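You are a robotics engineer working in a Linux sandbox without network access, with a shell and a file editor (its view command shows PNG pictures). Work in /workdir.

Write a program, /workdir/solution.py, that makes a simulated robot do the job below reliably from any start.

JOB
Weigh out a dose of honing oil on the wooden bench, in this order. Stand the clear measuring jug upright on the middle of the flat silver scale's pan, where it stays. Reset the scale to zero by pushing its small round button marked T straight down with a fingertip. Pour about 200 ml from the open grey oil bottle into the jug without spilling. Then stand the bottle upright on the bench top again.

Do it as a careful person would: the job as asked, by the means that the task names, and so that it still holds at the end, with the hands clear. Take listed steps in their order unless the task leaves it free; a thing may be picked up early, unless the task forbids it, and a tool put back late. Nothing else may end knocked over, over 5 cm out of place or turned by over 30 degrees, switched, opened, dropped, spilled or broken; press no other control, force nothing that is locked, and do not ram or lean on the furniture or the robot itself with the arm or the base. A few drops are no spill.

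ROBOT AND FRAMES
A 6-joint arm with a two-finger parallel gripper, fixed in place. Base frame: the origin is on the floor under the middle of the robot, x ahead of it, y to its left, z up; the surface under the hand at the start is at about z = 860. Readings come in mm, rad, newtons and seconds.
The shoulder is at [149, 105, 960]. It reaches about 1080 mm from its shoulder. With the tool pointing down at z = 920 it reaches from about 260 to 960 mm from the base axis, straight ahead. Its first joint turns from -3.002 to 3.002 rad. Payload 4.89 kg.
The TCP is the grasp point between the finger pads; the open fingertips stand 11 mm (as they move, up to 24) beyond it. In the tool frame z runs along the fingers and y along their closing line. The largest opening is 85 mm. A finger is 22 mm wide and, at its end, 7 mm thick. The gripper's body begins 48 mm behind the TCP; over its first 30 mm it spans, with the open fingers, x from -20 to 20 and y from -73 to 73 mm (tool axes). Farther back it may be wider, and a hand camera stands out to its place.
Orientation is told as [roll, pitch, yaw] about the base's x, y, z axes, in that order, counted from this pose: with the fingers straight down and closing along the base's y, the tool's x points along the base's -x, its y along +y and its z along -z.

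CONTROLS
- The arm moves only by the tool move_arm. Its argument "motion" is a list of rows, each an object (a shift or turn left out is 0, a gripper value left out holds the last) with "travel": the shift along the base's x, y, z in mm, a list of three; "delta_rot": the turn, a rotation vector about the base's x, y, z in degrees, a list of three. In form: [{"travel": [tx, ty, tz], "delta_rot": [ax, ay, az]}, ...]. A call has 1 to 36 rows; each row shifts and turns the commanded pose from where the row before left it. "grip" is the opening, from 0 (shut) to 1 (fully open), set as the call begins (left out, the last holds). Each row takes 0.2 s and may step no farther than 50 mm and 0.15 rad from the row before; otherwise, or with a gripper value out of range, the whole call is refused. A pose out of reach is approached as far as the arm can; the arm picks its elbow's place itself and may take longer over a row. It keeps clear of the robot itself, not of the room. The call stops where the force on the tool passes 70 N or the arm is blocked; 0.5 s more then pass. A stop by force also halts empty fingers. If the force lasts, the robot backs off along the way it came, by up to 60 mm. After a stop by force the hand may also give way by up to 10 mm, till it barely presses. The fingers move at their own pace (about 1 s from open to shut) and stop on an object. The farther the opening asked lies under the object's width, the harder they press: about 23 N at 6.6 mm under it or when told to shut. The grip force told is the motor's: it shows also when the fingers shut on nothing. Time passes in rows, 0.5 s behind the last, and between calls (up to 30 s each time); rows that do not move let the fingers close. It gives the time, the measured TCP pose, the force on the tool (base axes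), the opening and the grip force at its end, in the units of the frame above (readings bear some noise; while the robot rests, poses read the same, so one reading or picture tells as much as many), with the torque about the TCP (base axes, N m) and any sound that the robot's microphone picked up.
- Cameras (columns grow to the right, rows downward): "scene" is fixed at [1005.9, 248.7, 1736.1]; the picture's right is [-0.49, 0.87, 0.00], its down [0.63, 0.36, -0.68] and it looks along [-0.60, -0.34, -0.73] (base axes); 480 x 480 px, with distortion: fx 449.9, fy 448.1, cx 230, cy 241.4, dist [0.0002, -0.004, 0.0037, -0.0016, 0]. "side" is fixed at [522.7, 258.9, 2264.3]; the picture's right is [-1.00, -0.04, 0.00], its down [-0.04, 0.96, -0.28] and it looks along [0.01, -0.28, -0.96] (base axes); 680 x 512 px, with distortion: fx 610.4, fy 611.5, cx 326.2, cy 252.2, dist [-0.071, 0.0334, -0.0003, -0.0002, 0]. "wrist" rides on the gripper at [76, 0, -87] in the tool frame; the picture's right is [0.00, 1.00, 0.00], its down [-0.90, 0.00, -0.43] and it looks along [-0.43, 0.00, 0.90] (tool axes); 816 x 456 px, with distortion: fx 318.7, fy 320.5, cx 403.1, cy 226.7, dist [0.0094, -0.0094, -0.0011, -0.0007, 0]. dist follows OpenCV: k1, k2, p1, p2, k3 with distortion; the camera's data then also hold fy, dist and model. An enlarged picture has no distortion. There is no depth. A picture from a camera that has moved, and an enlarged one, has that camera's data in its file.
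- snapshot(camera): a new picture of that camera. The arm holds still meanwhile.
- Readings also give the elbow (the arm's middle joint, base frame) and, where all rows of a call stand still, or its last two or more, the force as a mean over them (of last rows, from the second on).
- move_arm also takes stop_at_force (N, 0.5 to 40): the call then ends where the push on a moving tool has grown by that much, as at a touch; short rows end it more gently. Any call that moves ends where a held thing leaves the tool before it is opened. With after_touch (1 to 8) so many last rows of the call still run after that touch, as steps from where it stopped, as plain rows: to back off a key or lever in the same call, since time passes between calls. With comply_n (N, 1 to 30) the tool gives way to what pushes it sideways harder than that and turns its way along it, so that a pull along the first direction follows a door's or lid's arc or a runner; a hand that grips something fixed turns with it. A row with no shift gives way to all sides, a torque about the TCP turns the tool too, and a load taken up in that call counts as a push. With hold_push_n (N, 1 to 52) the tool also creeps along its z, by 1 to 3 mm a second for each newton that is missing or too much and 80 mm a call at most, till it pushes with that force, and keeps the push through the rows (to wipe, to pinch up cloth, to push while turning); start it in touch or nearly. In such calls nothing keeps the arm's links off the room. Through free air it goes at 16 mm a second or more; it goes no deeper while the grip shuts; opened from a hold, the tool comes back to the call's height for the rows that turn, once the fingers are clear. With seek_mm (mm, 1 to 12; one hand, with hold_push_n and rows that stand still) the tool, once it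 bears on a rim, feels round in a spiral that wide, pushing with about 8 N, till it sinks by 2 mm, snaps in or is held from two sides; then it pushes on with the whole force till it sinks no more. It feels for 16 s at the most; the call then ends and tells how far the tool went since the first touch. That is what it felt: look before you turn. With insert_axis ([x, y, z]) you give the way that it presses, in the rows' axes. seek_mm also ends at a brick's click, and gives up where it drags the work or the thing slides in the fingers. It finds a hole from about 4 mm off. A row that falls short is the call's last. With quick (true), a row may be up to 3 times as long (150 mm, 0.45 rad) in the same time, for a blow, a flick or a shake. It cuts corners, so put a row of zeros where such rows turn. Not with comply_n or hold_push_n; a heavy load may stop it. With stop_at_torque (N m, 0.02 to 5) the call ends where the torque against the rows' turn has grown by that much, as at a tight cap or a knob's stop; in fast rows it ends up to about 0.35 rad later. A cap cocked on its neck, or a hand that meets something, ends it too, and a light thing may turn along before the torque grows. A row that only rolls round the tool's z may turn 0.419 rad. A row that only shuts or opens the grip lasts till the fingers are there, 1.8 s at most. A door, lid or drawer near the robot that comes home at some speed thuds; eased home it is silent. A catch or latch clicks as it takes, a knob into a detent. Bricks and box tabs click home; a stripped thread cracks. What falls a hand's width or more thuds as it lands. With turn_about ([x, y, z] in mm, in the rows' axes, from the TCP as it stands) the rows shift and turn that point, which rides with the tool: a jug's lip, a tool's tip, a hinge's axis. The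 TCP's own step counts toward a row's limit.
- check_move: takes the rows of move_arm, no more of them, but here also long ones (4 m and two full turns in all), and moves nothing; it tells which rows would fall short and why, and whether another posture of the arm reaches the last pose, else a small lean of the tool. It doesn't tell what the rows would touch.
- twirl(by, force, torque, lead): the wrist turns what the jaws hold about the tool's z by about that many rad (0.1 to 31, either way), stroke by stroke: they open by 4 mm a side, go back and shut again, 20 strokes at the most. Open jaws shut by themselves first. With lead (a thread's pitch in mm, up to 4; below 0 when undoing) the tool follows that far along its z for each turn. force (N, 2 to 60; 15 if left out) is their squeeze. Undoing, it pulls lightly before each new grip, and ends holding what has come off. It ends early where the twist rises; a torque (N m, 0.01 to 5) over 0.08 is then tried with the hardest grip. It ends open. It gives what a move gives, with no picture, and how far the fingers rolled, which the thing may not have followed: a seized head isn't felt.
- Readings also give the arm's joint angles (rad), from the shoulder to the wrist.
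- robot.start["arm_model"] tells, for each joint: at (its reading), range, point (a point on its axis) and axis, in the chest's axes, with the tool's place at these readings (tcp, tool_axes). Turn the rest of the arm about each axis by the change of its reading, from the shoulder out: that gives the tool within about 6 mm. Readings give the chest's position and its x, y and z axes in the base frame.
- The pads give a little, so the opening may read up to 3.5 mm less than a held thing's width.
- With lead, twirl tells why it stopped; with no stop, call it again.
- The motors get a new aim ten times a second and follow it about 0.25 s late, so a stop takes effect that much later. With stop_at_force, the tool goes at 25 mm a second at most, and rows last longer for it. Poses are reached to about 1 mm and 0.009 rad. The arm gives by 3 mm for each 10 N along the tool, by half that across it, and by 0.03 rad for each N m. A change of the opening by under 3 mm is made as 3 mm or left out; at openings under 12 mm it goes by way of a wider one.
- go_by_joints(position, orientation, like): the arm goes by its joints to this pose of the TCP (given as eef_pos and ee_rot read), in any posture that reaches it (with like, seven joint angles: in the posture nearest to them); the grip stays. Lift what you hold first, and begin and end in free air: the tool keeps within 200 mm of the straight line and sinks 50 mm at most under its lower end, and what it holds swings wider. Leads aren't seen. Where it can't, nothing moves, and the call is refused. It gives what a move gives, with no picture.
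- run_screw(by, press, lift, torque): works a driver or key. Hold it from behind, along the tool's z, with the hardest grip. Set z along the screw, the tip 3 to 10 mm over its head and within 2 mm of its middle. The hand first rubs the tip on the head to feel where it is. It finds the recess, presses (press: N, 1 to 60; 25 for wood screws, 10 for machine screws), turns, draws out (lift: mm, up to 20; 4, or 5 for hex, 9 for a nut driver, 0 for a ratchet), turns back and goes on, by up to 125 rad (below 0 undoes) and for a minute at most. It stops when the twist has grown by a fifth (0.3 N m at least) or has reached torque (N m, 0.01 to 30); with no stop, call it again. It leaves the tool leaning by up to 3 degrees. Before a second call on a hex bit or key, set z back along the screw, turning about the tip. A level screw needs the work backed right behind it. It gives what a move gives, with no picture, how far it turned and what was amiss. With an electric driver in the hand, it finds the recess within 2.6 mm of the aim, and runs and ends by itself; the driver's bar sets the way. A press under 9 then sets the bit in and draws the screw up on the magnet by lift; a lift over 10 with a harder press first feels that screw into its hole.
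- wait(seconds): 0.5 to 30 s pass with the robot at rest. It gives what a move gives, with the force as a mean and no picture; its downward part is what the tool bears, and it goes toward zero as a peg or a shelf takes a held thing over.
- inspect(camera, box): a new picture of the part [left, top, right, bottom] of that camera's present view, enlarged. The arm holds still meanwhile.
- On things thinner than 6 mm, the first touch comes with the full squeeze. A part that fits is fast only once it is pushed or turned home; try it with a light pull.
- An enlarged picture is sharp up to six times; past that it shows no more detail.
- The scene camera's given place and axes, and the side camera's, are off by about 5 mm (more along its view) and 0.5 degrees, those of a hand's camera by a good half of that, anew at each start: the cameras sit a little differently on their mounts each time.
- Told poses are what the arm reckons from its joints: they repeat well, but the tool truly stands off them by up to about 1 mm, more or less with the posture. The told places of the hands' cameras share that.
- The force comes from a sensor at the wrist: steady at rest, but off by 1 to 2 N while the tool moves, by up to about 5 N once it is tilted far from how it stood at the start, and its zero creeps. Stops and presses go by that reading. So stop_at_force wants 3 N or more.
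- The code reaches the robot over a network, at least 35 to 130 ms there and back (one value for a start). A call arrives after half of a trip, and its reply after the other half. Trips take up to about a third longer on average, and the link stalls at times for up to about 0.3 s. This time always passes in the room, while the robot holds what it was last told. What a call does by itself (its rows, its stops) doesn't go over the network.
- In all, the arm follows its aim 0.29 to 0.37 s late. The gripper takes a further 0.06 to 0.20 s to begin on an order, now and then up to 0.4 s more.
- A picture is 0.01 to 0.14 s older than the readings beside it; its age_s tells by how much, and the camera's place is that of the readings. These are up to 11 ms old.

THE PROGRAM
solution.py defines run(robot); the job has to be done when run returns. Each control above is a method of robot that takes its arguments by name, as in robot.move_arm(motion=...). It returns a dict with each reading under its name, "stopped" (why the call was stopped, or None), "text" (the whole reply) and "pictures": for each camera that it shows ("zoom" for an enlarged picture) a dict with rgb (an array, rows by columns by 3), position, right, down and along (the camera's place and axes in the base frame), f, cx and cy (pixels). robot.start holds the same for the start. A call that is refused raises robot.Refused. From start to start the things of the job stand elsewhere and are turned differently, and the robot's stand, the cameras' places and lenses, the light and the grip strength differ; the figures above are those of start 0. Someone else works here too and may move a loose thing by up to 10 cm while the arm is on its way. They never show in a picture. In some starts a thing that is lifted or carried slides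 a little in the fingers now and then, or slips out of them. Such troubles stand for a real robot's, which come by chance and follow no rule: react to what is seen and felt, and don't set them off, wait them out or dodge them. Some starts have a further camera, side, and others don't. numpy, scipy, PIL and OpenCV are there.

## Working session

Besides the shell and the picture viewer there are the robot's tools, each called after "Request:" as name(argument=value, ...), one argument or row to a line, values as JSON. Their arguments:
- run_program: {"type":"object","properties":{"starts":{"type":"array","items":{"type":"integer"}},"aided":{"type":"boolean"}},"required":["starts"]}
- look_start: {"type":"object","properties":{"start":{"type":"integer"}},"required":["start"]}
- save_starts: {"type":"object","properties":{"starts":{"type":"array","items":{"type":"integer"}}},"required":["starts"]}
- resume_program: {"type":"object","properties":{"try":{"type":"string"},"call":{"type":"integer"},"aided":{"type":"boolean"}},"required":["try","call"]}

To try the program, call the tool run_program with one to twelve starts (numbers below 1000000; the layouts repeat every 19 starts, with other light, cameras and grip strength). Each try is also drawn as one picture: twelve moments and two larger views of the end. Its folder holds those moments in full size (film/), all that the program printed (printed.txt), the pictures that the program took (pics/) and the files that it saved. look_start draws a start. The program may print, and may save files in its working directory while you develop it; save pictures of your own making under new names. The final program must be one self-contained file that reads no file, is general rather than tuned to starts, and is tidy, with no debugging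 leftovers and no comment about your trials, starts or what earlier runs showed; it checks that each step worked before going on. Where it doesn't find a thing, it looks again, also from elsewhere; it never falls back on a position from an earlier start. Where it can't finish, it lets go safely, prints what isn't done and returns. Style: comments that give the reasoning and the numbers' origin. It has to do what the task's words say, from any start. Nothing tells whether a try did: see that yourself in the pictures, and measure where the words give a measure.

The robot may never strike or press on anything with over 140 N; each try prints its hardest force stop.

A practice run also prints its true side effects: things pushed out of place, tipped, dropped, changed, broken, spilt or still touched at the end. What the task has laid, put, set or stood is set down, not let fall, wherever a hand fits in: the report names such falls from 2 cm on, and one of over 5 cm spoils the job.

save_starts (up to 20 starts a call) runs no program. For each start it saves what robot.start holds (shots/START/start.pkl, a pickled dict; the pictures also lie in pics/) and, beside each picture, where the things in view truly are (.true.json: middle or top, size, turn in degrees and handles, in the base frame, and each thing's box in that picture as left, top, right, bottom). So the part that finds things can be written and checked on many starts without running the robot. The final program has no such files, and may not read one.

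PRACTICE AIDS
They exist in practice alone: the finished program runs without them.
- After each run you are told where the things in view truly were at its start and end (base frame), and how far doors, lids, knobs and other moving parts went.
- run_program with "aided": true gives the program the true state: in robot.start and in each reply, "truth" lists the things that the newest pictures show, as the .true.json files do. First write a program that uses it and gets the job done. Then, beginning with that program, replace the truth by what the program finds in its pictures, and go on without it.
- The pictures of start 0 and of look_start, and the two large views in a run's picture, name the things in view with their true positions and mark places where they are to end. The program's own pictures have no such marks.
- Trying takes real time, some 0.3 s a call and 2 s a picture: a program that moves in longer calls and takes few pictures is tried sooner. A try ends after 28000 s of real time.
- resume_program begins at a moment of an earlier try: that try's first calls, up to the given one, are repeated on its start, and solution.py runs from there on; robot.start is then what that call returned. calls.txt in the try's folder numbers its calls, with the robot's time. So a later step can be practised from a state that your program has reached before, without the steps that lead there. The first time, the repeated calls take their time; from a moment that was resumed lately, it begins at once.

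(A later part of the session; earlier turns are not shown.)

View /workdir/v/a.png

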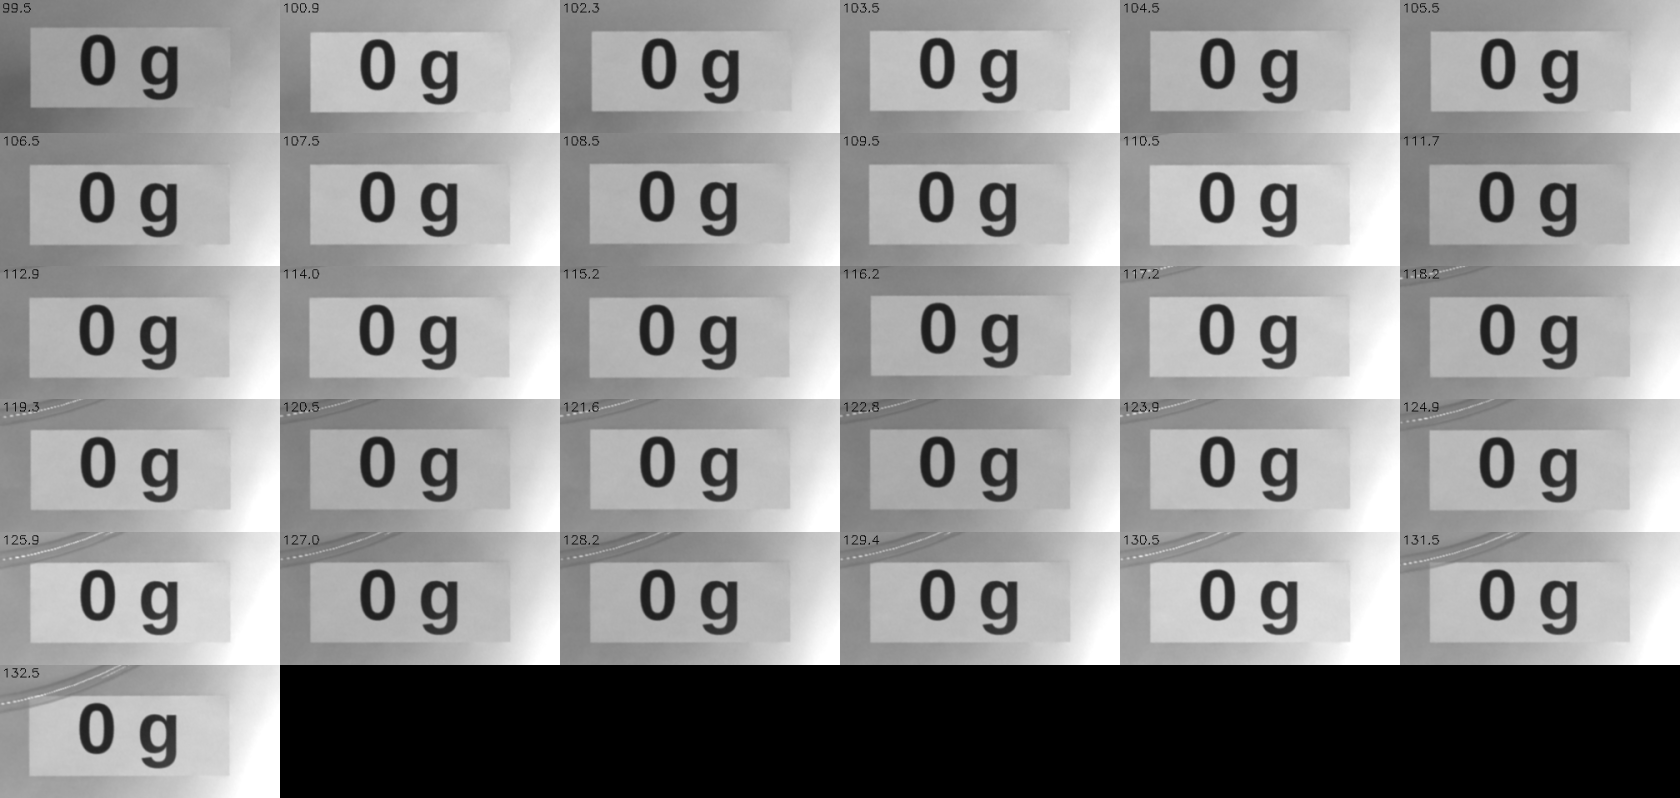

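View /workdir/v/b.png

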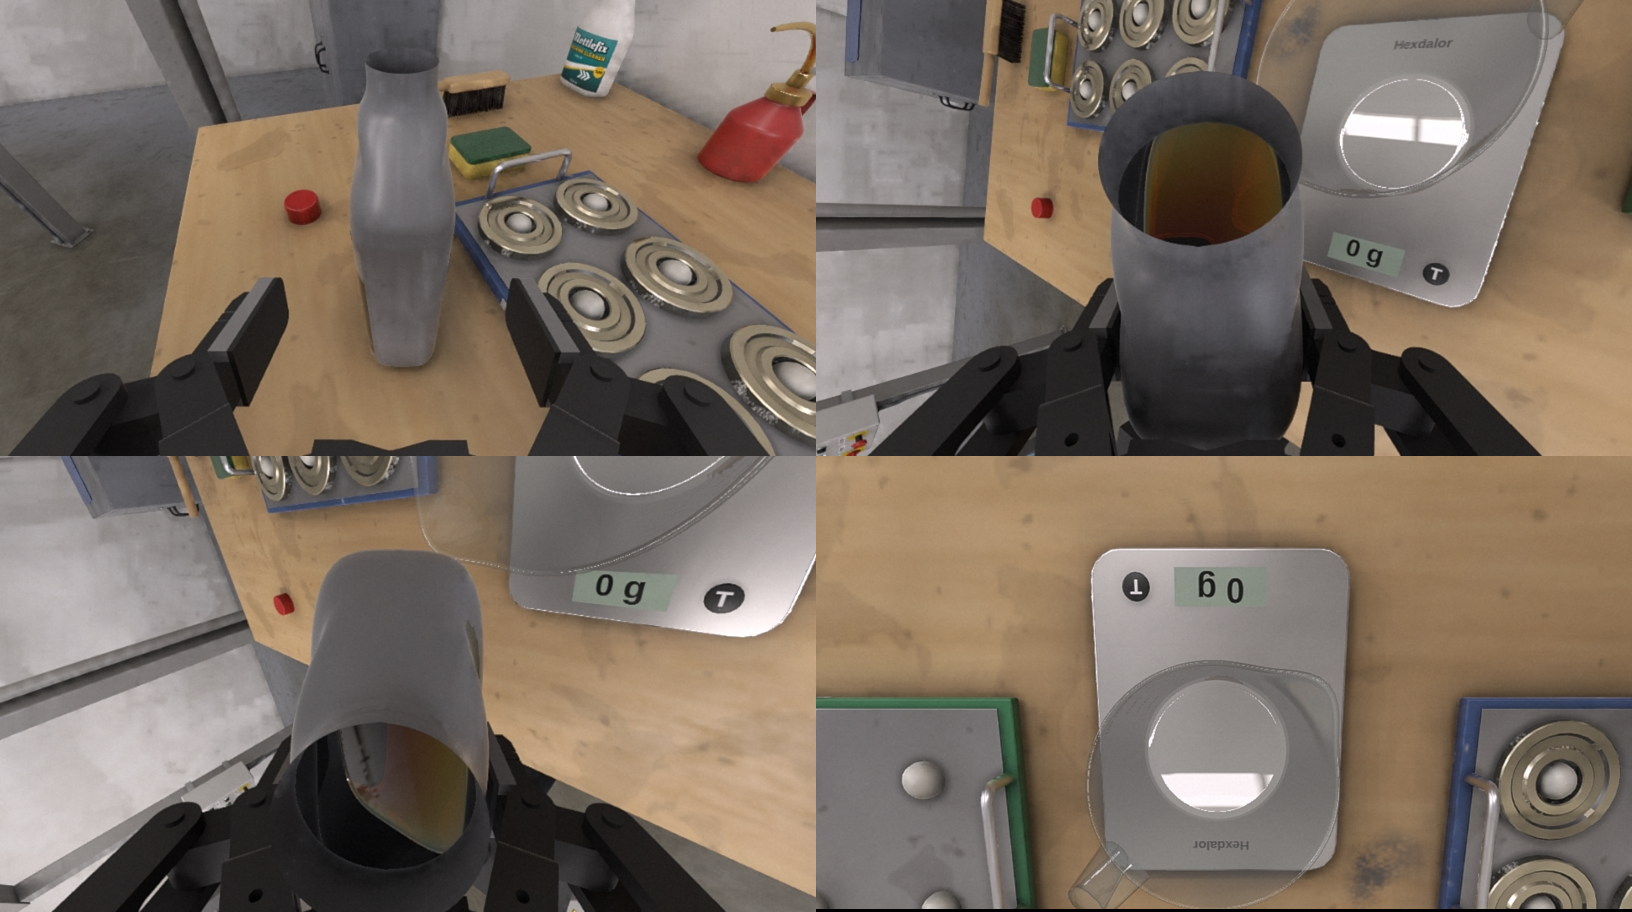

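```bash
cd /workdir && ls && wc -l src/* && cat src/a_head.py src/d_arm.py
```

```text
__pycache__
build.py
collect.py
collect2.py
data.py
dev.py
devlib.py
disp.py
kin.py
lay.py
m1.py
mont.py
pics
runs
s2.py
s3.py
search1.py
shots
sol.py
solution.py
src
start0
summ.py
t1.py
t10.py
t11.py
t2.py
t3.py
t4.py
t5.py
t6.py
t7.py
t8.py
t9.py
v
vis.py
  137 src/a_head.py
  275 src/b_see.py
  170 src/d_arm.py
  142 src/e_plan.py
  353 src/f_job.py
 1077 total
"""Weigh out 200 ml of honing oil: jug onto the scale, tare, pour, bottle back on the bench.

Lengths are in mm and angles in degrees, in the robot's base frame, unless a name says otherwise.
The pose of a thing that stands upright is (x, y, heading).
"""
import functools
import itertools

import cv2
import numpy as np
from scipy.spatial.distance import cdist
from scipy.spatial.transform import Rotation

# ------------------------------------------------------------------------------------------------
# The things. Their sizes are measured from pictures; their places are found anew in every run.
# ------------------------------------------------------------------------------------------------
BENCH = 860.0                  # height of the bench top

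# Jug: origin on its axis, heading along the handle, the spout opposite.
JUG_HEIGHT = 145.0
JUG_RIM, JUG_FOOT, JUG_FLOOR, JUG_SPOUT, JUG_HANDLE = 58.0, 50.0, 47.5, 69.5, 102.0   # radii

# Scale: origin in the middle of the pan, heading away from the reader of the display.
PAN = BENCH + 18.0
PLATE_BACK, PLATE_FRONT, PLATE_SIDE, PLATE_CORNER = 91.0, -125.0, 84.0, 20.0
BUTTON, BUTTON_RADIUS = np.array([-104.0, -55.0, 3.0]), 9.0
DISPLAY, DISPLAY_HALF = np.array([-103.5, 0.0, 0.0]), (12.0, 30.0)

# Bottle: origin in the middle of its foot, heading along the wide side. Each line of the profile
# is a height, the half width, the half thickness and the exponent of that superellipse.
BOTTLE_PROFILE = np.array([[0, 56, 27, 4], [5, 58, 29, 4], [145, 58, 29, 4], [152, 56, 28, 4],
                           [160, 50, 26, 3.7], [170, 40, 23.5, 3.3], [180, 29, 21, 2.8],
                           [190, 19.5, 18, 2.3], [197, 17, 17, 2], [223, 17, 17, 2]])
MOUTH_RADIUS = 17.0
MOUTH_SEEN = 210.0             # height of the dark opening as the camera sees it
LIP = 223.0                    # height of the edge that the oil runs over

UP = np.array([0.0, 0.0, 1.0])


class Failed(Exception):
    """The job can't be carried on."""


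# ------------------------------------------------------------------------------------------------
# Geometry
# ------------------------------------------------------------------------------------------------
def turn(axis, degrees):
    return Rotation.from_rotvec(np.radians(degrees) * np.asarray(axis, float)).as_matrix()


def turn_y(degrees):
    return turn([0, 1, 0], degrees)


def turn_z(degrees):
    return turn(UP, degrees)


def toward(degrees):
    """The level unit vector(s) of that heading."""
    a = np.radians(degrees)
    return np.stack([np.cos(a), np.sin(a), np.zeros_like(a)], -1)


def bearing(vector):
    return np.degrees(np.arctan2(vector[1], vector[0]))


def wrap(degrees, period=360.0):
    return (degrees + period / 2) % period - period / 2


def at(pose, z):
    return np.array([pose[0], pose[1], z])


def apart(a, b):
    """Level distance of two poses or points."""
    return float(np.hypot(a[0] - b[0], a[1] - b[1]))


def placed(points, poses, z):
    """Points of a thing's own frame in the base frame, for one pose or an array of poses."""
    points, poses = np.asarray(points, float), np.asarray(poses, float)
    poses = poses.reshape(poses.shape[:-1] + (1,) * (points.ndim - 1) + (3,))
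    origin = poses * [1, 1, 0] + z * UP
    return (origin + points[..., :1] * toward(poses[..., 2])
            + points[..., 1:2] * toward(poses[..., 2] + 90) + points[..., 2:] * UP)


def circle(radius, z=0.0, count=36):
    return radius * toward(np.arange(count) * 360.0 / count) + z * UP


def superellipse(a, b, power, z, count=48):
    ray = circle(1.0, 0.0, count)
    reach = (abs(ray[:, 0] / a) ** power + abs(ray[:, 1] / b) ** power) ** (-1 / power)
    return ray * reach[:, None] + z * UP


def bottle_ring(z, count=48):
    a, b, power = (np.interp(z, BOTTLE_PROFILE[:, 0], BOTTLE_PROFILE[:, k]) for k in (1, 2, 3))
    return superellipse(a, b, power, z, count)


def evenly(loop, count):
    """Evenly spaced points on a closed line."""
    loop = np.vstack([loop, loop[:1]])
    length = np.r_[0, np.cumsum(np.linalg.norm(np.diff(loop, axis=0), axis=1))]
    marks = np.linspace(0, length[-1], count, endpoint=False)
    return np.stack([np.interp(marks, length, loop[:, k]) for k in range(3)], -1)


def rounded_box(x0, x1, y0, y1, corner, count=80):
    """Points, counterclockwise, on a level rectangle with rounded corners."""
    hubs = np.array([(x1 - corner, y1 - corner, 0), (x0 + corner, y1 - corner, 0),
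                     (x0 + corner, y0 + corner, 0), (x1 - corner, y0 + corner, 0)])
    return evenly(np.vstack([hub + corner * toward(90 * k + np.linspace(0, 90, 8))
                             for k, hub in enumerate(hubs)]), count)


def outward(loop):
    """Unit normals of a level, counterclockwise loop of points."""
    normal = np.cross(np.roll(loop, -1, 0) - np.roll(loop, 1, 0), UP)
    return normal / np.linalg.norm(normal, axis=1, keepdims=True)


# The spout is a bulge of the rim, about 15 degrees wide to either side.
RIM_LINE = np.array([(JUG_RIM + (JUG_SPOUT - JUG_RIM) * np.exp(-((a - 180) / 15) ** 2)) * toward(a)
                     for a in np.arange(0.0, 360.0, 4.0)]) + JUG_HEIGHT * UP
PLATE_LINE = rounded_box(PLATE_FRONT, PLATE_BACK, -PLATE_SIDE, PLATE_SIDE, PLATE_CORNER)
DISPLAY_LINE = DISPLAY + rounded_box(-DISPLAY_HALF[0], DISPLAY_HALF[0],
                                     -DISPLAY_HALF[1], DISPLAY_HALF[1], 1.0, 32)
BOTTLE_SKIN = np.vstack([bottle_ring(z) for z in np.linspace(0, LIP, 45)])


# ------------------------------------------------------------------------------------------------
# The arm: a model of it to check paths with, and the calls that move it
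# ------------------------------------------------------------------------------------------------
DOWNWARD = np.diag([-1.0, 1.0, -1.0])     # the tool's axes at zero roll, pitch and yaw
HAND_CAMERA = np.array([76.0, 0.0, -87.0])
CAMERA_PITCH = 25.5            # the hand camera looks toward the fingers by this much
SHUT_TIPS = 23.4               # shut fingertips stand this far beyond the TCP
CRUISE = BENCH + 290.0         # with the TCP this high, the hand clears even the bottle
CLUTTER = 70.0                 # height taken for unknown things round the scale: trays and the like

# Link lengths, from robot.start['arm_model'].
SHOULDER = np.array([60.0, 0.0, 960.0])
UPPER_ARM, FOREARM, WRIST_OFFSET, WRIST_LINK, HAND_LENGTH = 425.0, 392.2, 134.2, 100.0, 242.0
# Elbow, middle and last wrist joint in rad: short of their stops, of a straight elbow or wrist,
# and of the folds at 2.76 where the arm meets itself.
JOINT_LOW, JOINT_HIGH = np.array([0.3, 0.35, -2.95]), np.array([2.66, 2.56, 2.95])
# Balls (x, y, z, radius in the tool's frame) that cover the finger links, body and camera.
HAND_BALLS = np.array([[0, y, z, 22] for y in (-52, 52) for z in (-10, -40, -65)]
                      + [[0, 0, -z, 46] for z in (110, 150, 195, 242, 265)]
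                      + [[80, 0, -100, 26]], float)


def frame(rotation, position):
    result = np.eye(4)
    result[:3, :3], result[:3, 3] = rotation, position
    return result


def shifted(pose, shift):
    return frame(pose[:3, :3], pose[:3, 3] + shift)


def standing(pose, z):
    return frame(turn_z(pose[2]), at(pose, z))


def change(a, b):
    """The shift and the rotation vector (degrees) that lead from one frame to another."""
    swing = Rotation.from_matrix(b[:3, :3] @ a[:3, :3].T).as_rotvec(degrees=True)
    return b[:3, 3] - a[:3, 3], swing


def subdivided(path, step, swing):
    """The same path in straight steps of at most that many mm and degrees."""
    fine = [path[0]]
    for a, b in zip(path, path[1:]):
        shift, axis = change(a, b)
        count = int(np.ceil(max(np.linalg.norm(shift) / step, np.linalg.norm(axis) / swing, 1e-6)))
        fine += [frame(turn(axis, k / count) @ a[:3, :3], a[:3, 3] + shift * k / count)
                 for k in range(1, count + 1)]
    return fine


def posture(tool):
    """Inverse kinematics, elbow up: the three joints that can run out of room and balls that
    cover hand, wrist and forearm. None if the pose is out of reach."""
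    fingers = tool[:3, 2]
    centre = tool[:3, 3] - HAND_LENGTH * fingers - SHOULDER
    if np.hypot(*centre[:2]) < WRIST_OFFSET + 10:
        return None
    heading = bearing(centre) - np.degrees(np.arcsin(WRIST_OFFSET / np.hypot(*centre[:2])))
    out, side = toward(heading), toward(heading + 90)
    link = np.cross(side, fingers)
    link /= max(np.linalg.norm(link), 1e-9)
    wrist = centre + WRIST_LINK * link
    a, b = wrist @ out, wrist[2]
    cosine = (a * a + b * b - UPPER_ARM ** 2 - FOREARM ** 2) / (2 * UPPER_ARM * FOREARM)
    if abs(cosine) > 1:
        return None
    bend = np.arccos(cosine)
    lean = np.arctan2(a, b) - np.arctan2(FOREARM * np.sin(bend), UPPER_ARM + FOREARM * cosine)
    roll = np.arctan2(np.cross(link, tool[:3, 0]) @ fingers, link @ tool[:3, 0])
    elbow = UPPER_ARM * (np.sin(lean) * out + np.cos(lean) * UP)
    cuff = wrist - WRIST_OFFSET * side
    links = ([wrist + d * link for d in (-50, 0, 20)] + [wrist - d * side for d in (60, 140)]
             + [cuff + share * (elbow - cuff) for share in (0.2, 0.4, 0.6, 0.8)])
    centres = np.vstack([HAND_BALLS[:, :3] @ tool[:3, :3].T + tool[:3, 3], links + SHOULDER])
    radii = np.r_[HAND_BALLS[:, 3], np.full(len(links), 52.0)]
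    return np.array([bend, np.arccos(side @ fingers), roll]), centres, radii


def feasible(path, obstacles=None, margin=12.0, slack=0.0):
    """Whether the arm can follow the path, keeping `margin` from the obstacles' points and its
    wrist above the clutter, with `slack` rad to spare in its joints."""
    before = None
    for tool in subdivided(path, 35.0, 10.0):
        found = posture(tool)
        if found is None:
            return False
        joints, centres, radii = found
        if (joints < JOINT_LOW + slack).any() or (joints > JOINT_HIGH - slack).any():
            return False
        if before is not None and abs(joints[2] - before[2]) > 1.0:     # across the roll's stop
            return False
        if (centres[:, 2] - radii)[radii > 30].min() < BENCH + CLUTTER:
            return False
        if obstacles is not None and (cdist(centres, obstacles).min(1) - radii).min() < margin:
            return False
        before = joints
    return True


def viewpoints(target, distance, yaws):
    """Tool frames from which the hand camera sees the target, the steepest views first. The
    fingers hide the picture's lower third, so the target is put 12 degrees above its middle."""
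    for slant, yaw in itertools.product((4, 12, 20, 28, 36, -8), yaws):
        axes = turn_z(yaw) @ turn_y(CAMERA_PITCH - 12 - slant) @ DOWNWARD
        sight = np.sin(np.radians(slant)) * toward(yaw) - np.cos(np.radians(slant)) * UP
        tool = frame(axes, target - distance * sight - axes @ HAND_CAMERA)
        if tool[2, 3] >= CRUISE and feasible([tool], slack=0.1):
            yield tool


class Arm:
    def __init__(self, robot):
        self.robot = robot
        self.reading = robot.start

    @property
    def tool(self):
        axes = Rotation.from_euler('xyz', self.reading['ee_rot']).as_matrix() @ DOWNWARD
        return frame(axes, self.reading['eef_pos'])

    @property
    def gap(self):
        return self.reading['finger_gap']

    def follow(self, path, step=45.0, swing=8.0, **options):
        """Goes from here through the frames, `step` mm and `swing` degrees a row at most.
        True if it got there, False if a force or a lost load stopped it."""
        fine = subdivided([self.tool] + list(path), step, swing)
        rows = [dict(travel=shift.tolist(), delta_rot=axis.tolist())
                for shift, axis in map(change, fine, fine[1:])]
        for first in range(0, len(rows), 36):
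            self.reading = self.robot.move_arm(motion=rows[first:first + 36], **options)
            if self.reading['stopped']:
                return False
        if np.linalg.norm(change(self.tool, fine[-1])[0]) > 12:
            raise Failed('the arm fell short of a pose')
        return True

    def shift(self, shift, **options):
        return self.follow([shifted(self.tool, shift)], **options)

    def grip(self, opening):
        self.reading = self.robot.move_arm(motion=[{}], grip=opening)

    def load(self):
        """The downward force on the tool at rest."""
        self.reading = self.robot.wait(seconds=0.5)
        return -self.reading['mean force'][2]

    def travel(self, target, **options):
        """Up to cruising height, across, and down to the target. Where the direct way would run
        a joint into its stop, the hand passes through its plain downward attitude."""
        first, last = (shifted(f, max(0.0, CRUISE - f[2, 3]) * UP) for f in (self.tool, target))
        middle = (first[:3, 3] + last[:3, 3]) / 2
        hub = np.array([520.0, middle[1], CRUISE + 50])
        detours = [[]] + [[frame(turn_z(yaw) @ DOWNWARD, spot)]
                          for spot in (middle, hub) for yaw in (0, -60, 60, -120)]
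        detours += [[frame(turn_z(a) @ DOWNWARD, hub), frame(turn_z(b) @ DOWNWARD, hub)]
                    for a, b in ((60, -100), (-100, 60))]
        for detour in detours:
            if feasible([first, *detour, last], slack=-0.03):
                if not self.follow([first, *detour, last, target], **options):
                    raise Failed('the hand met something on its way')
                return
        raise Failed('there is no way for the arm to a pose that it needs')
```

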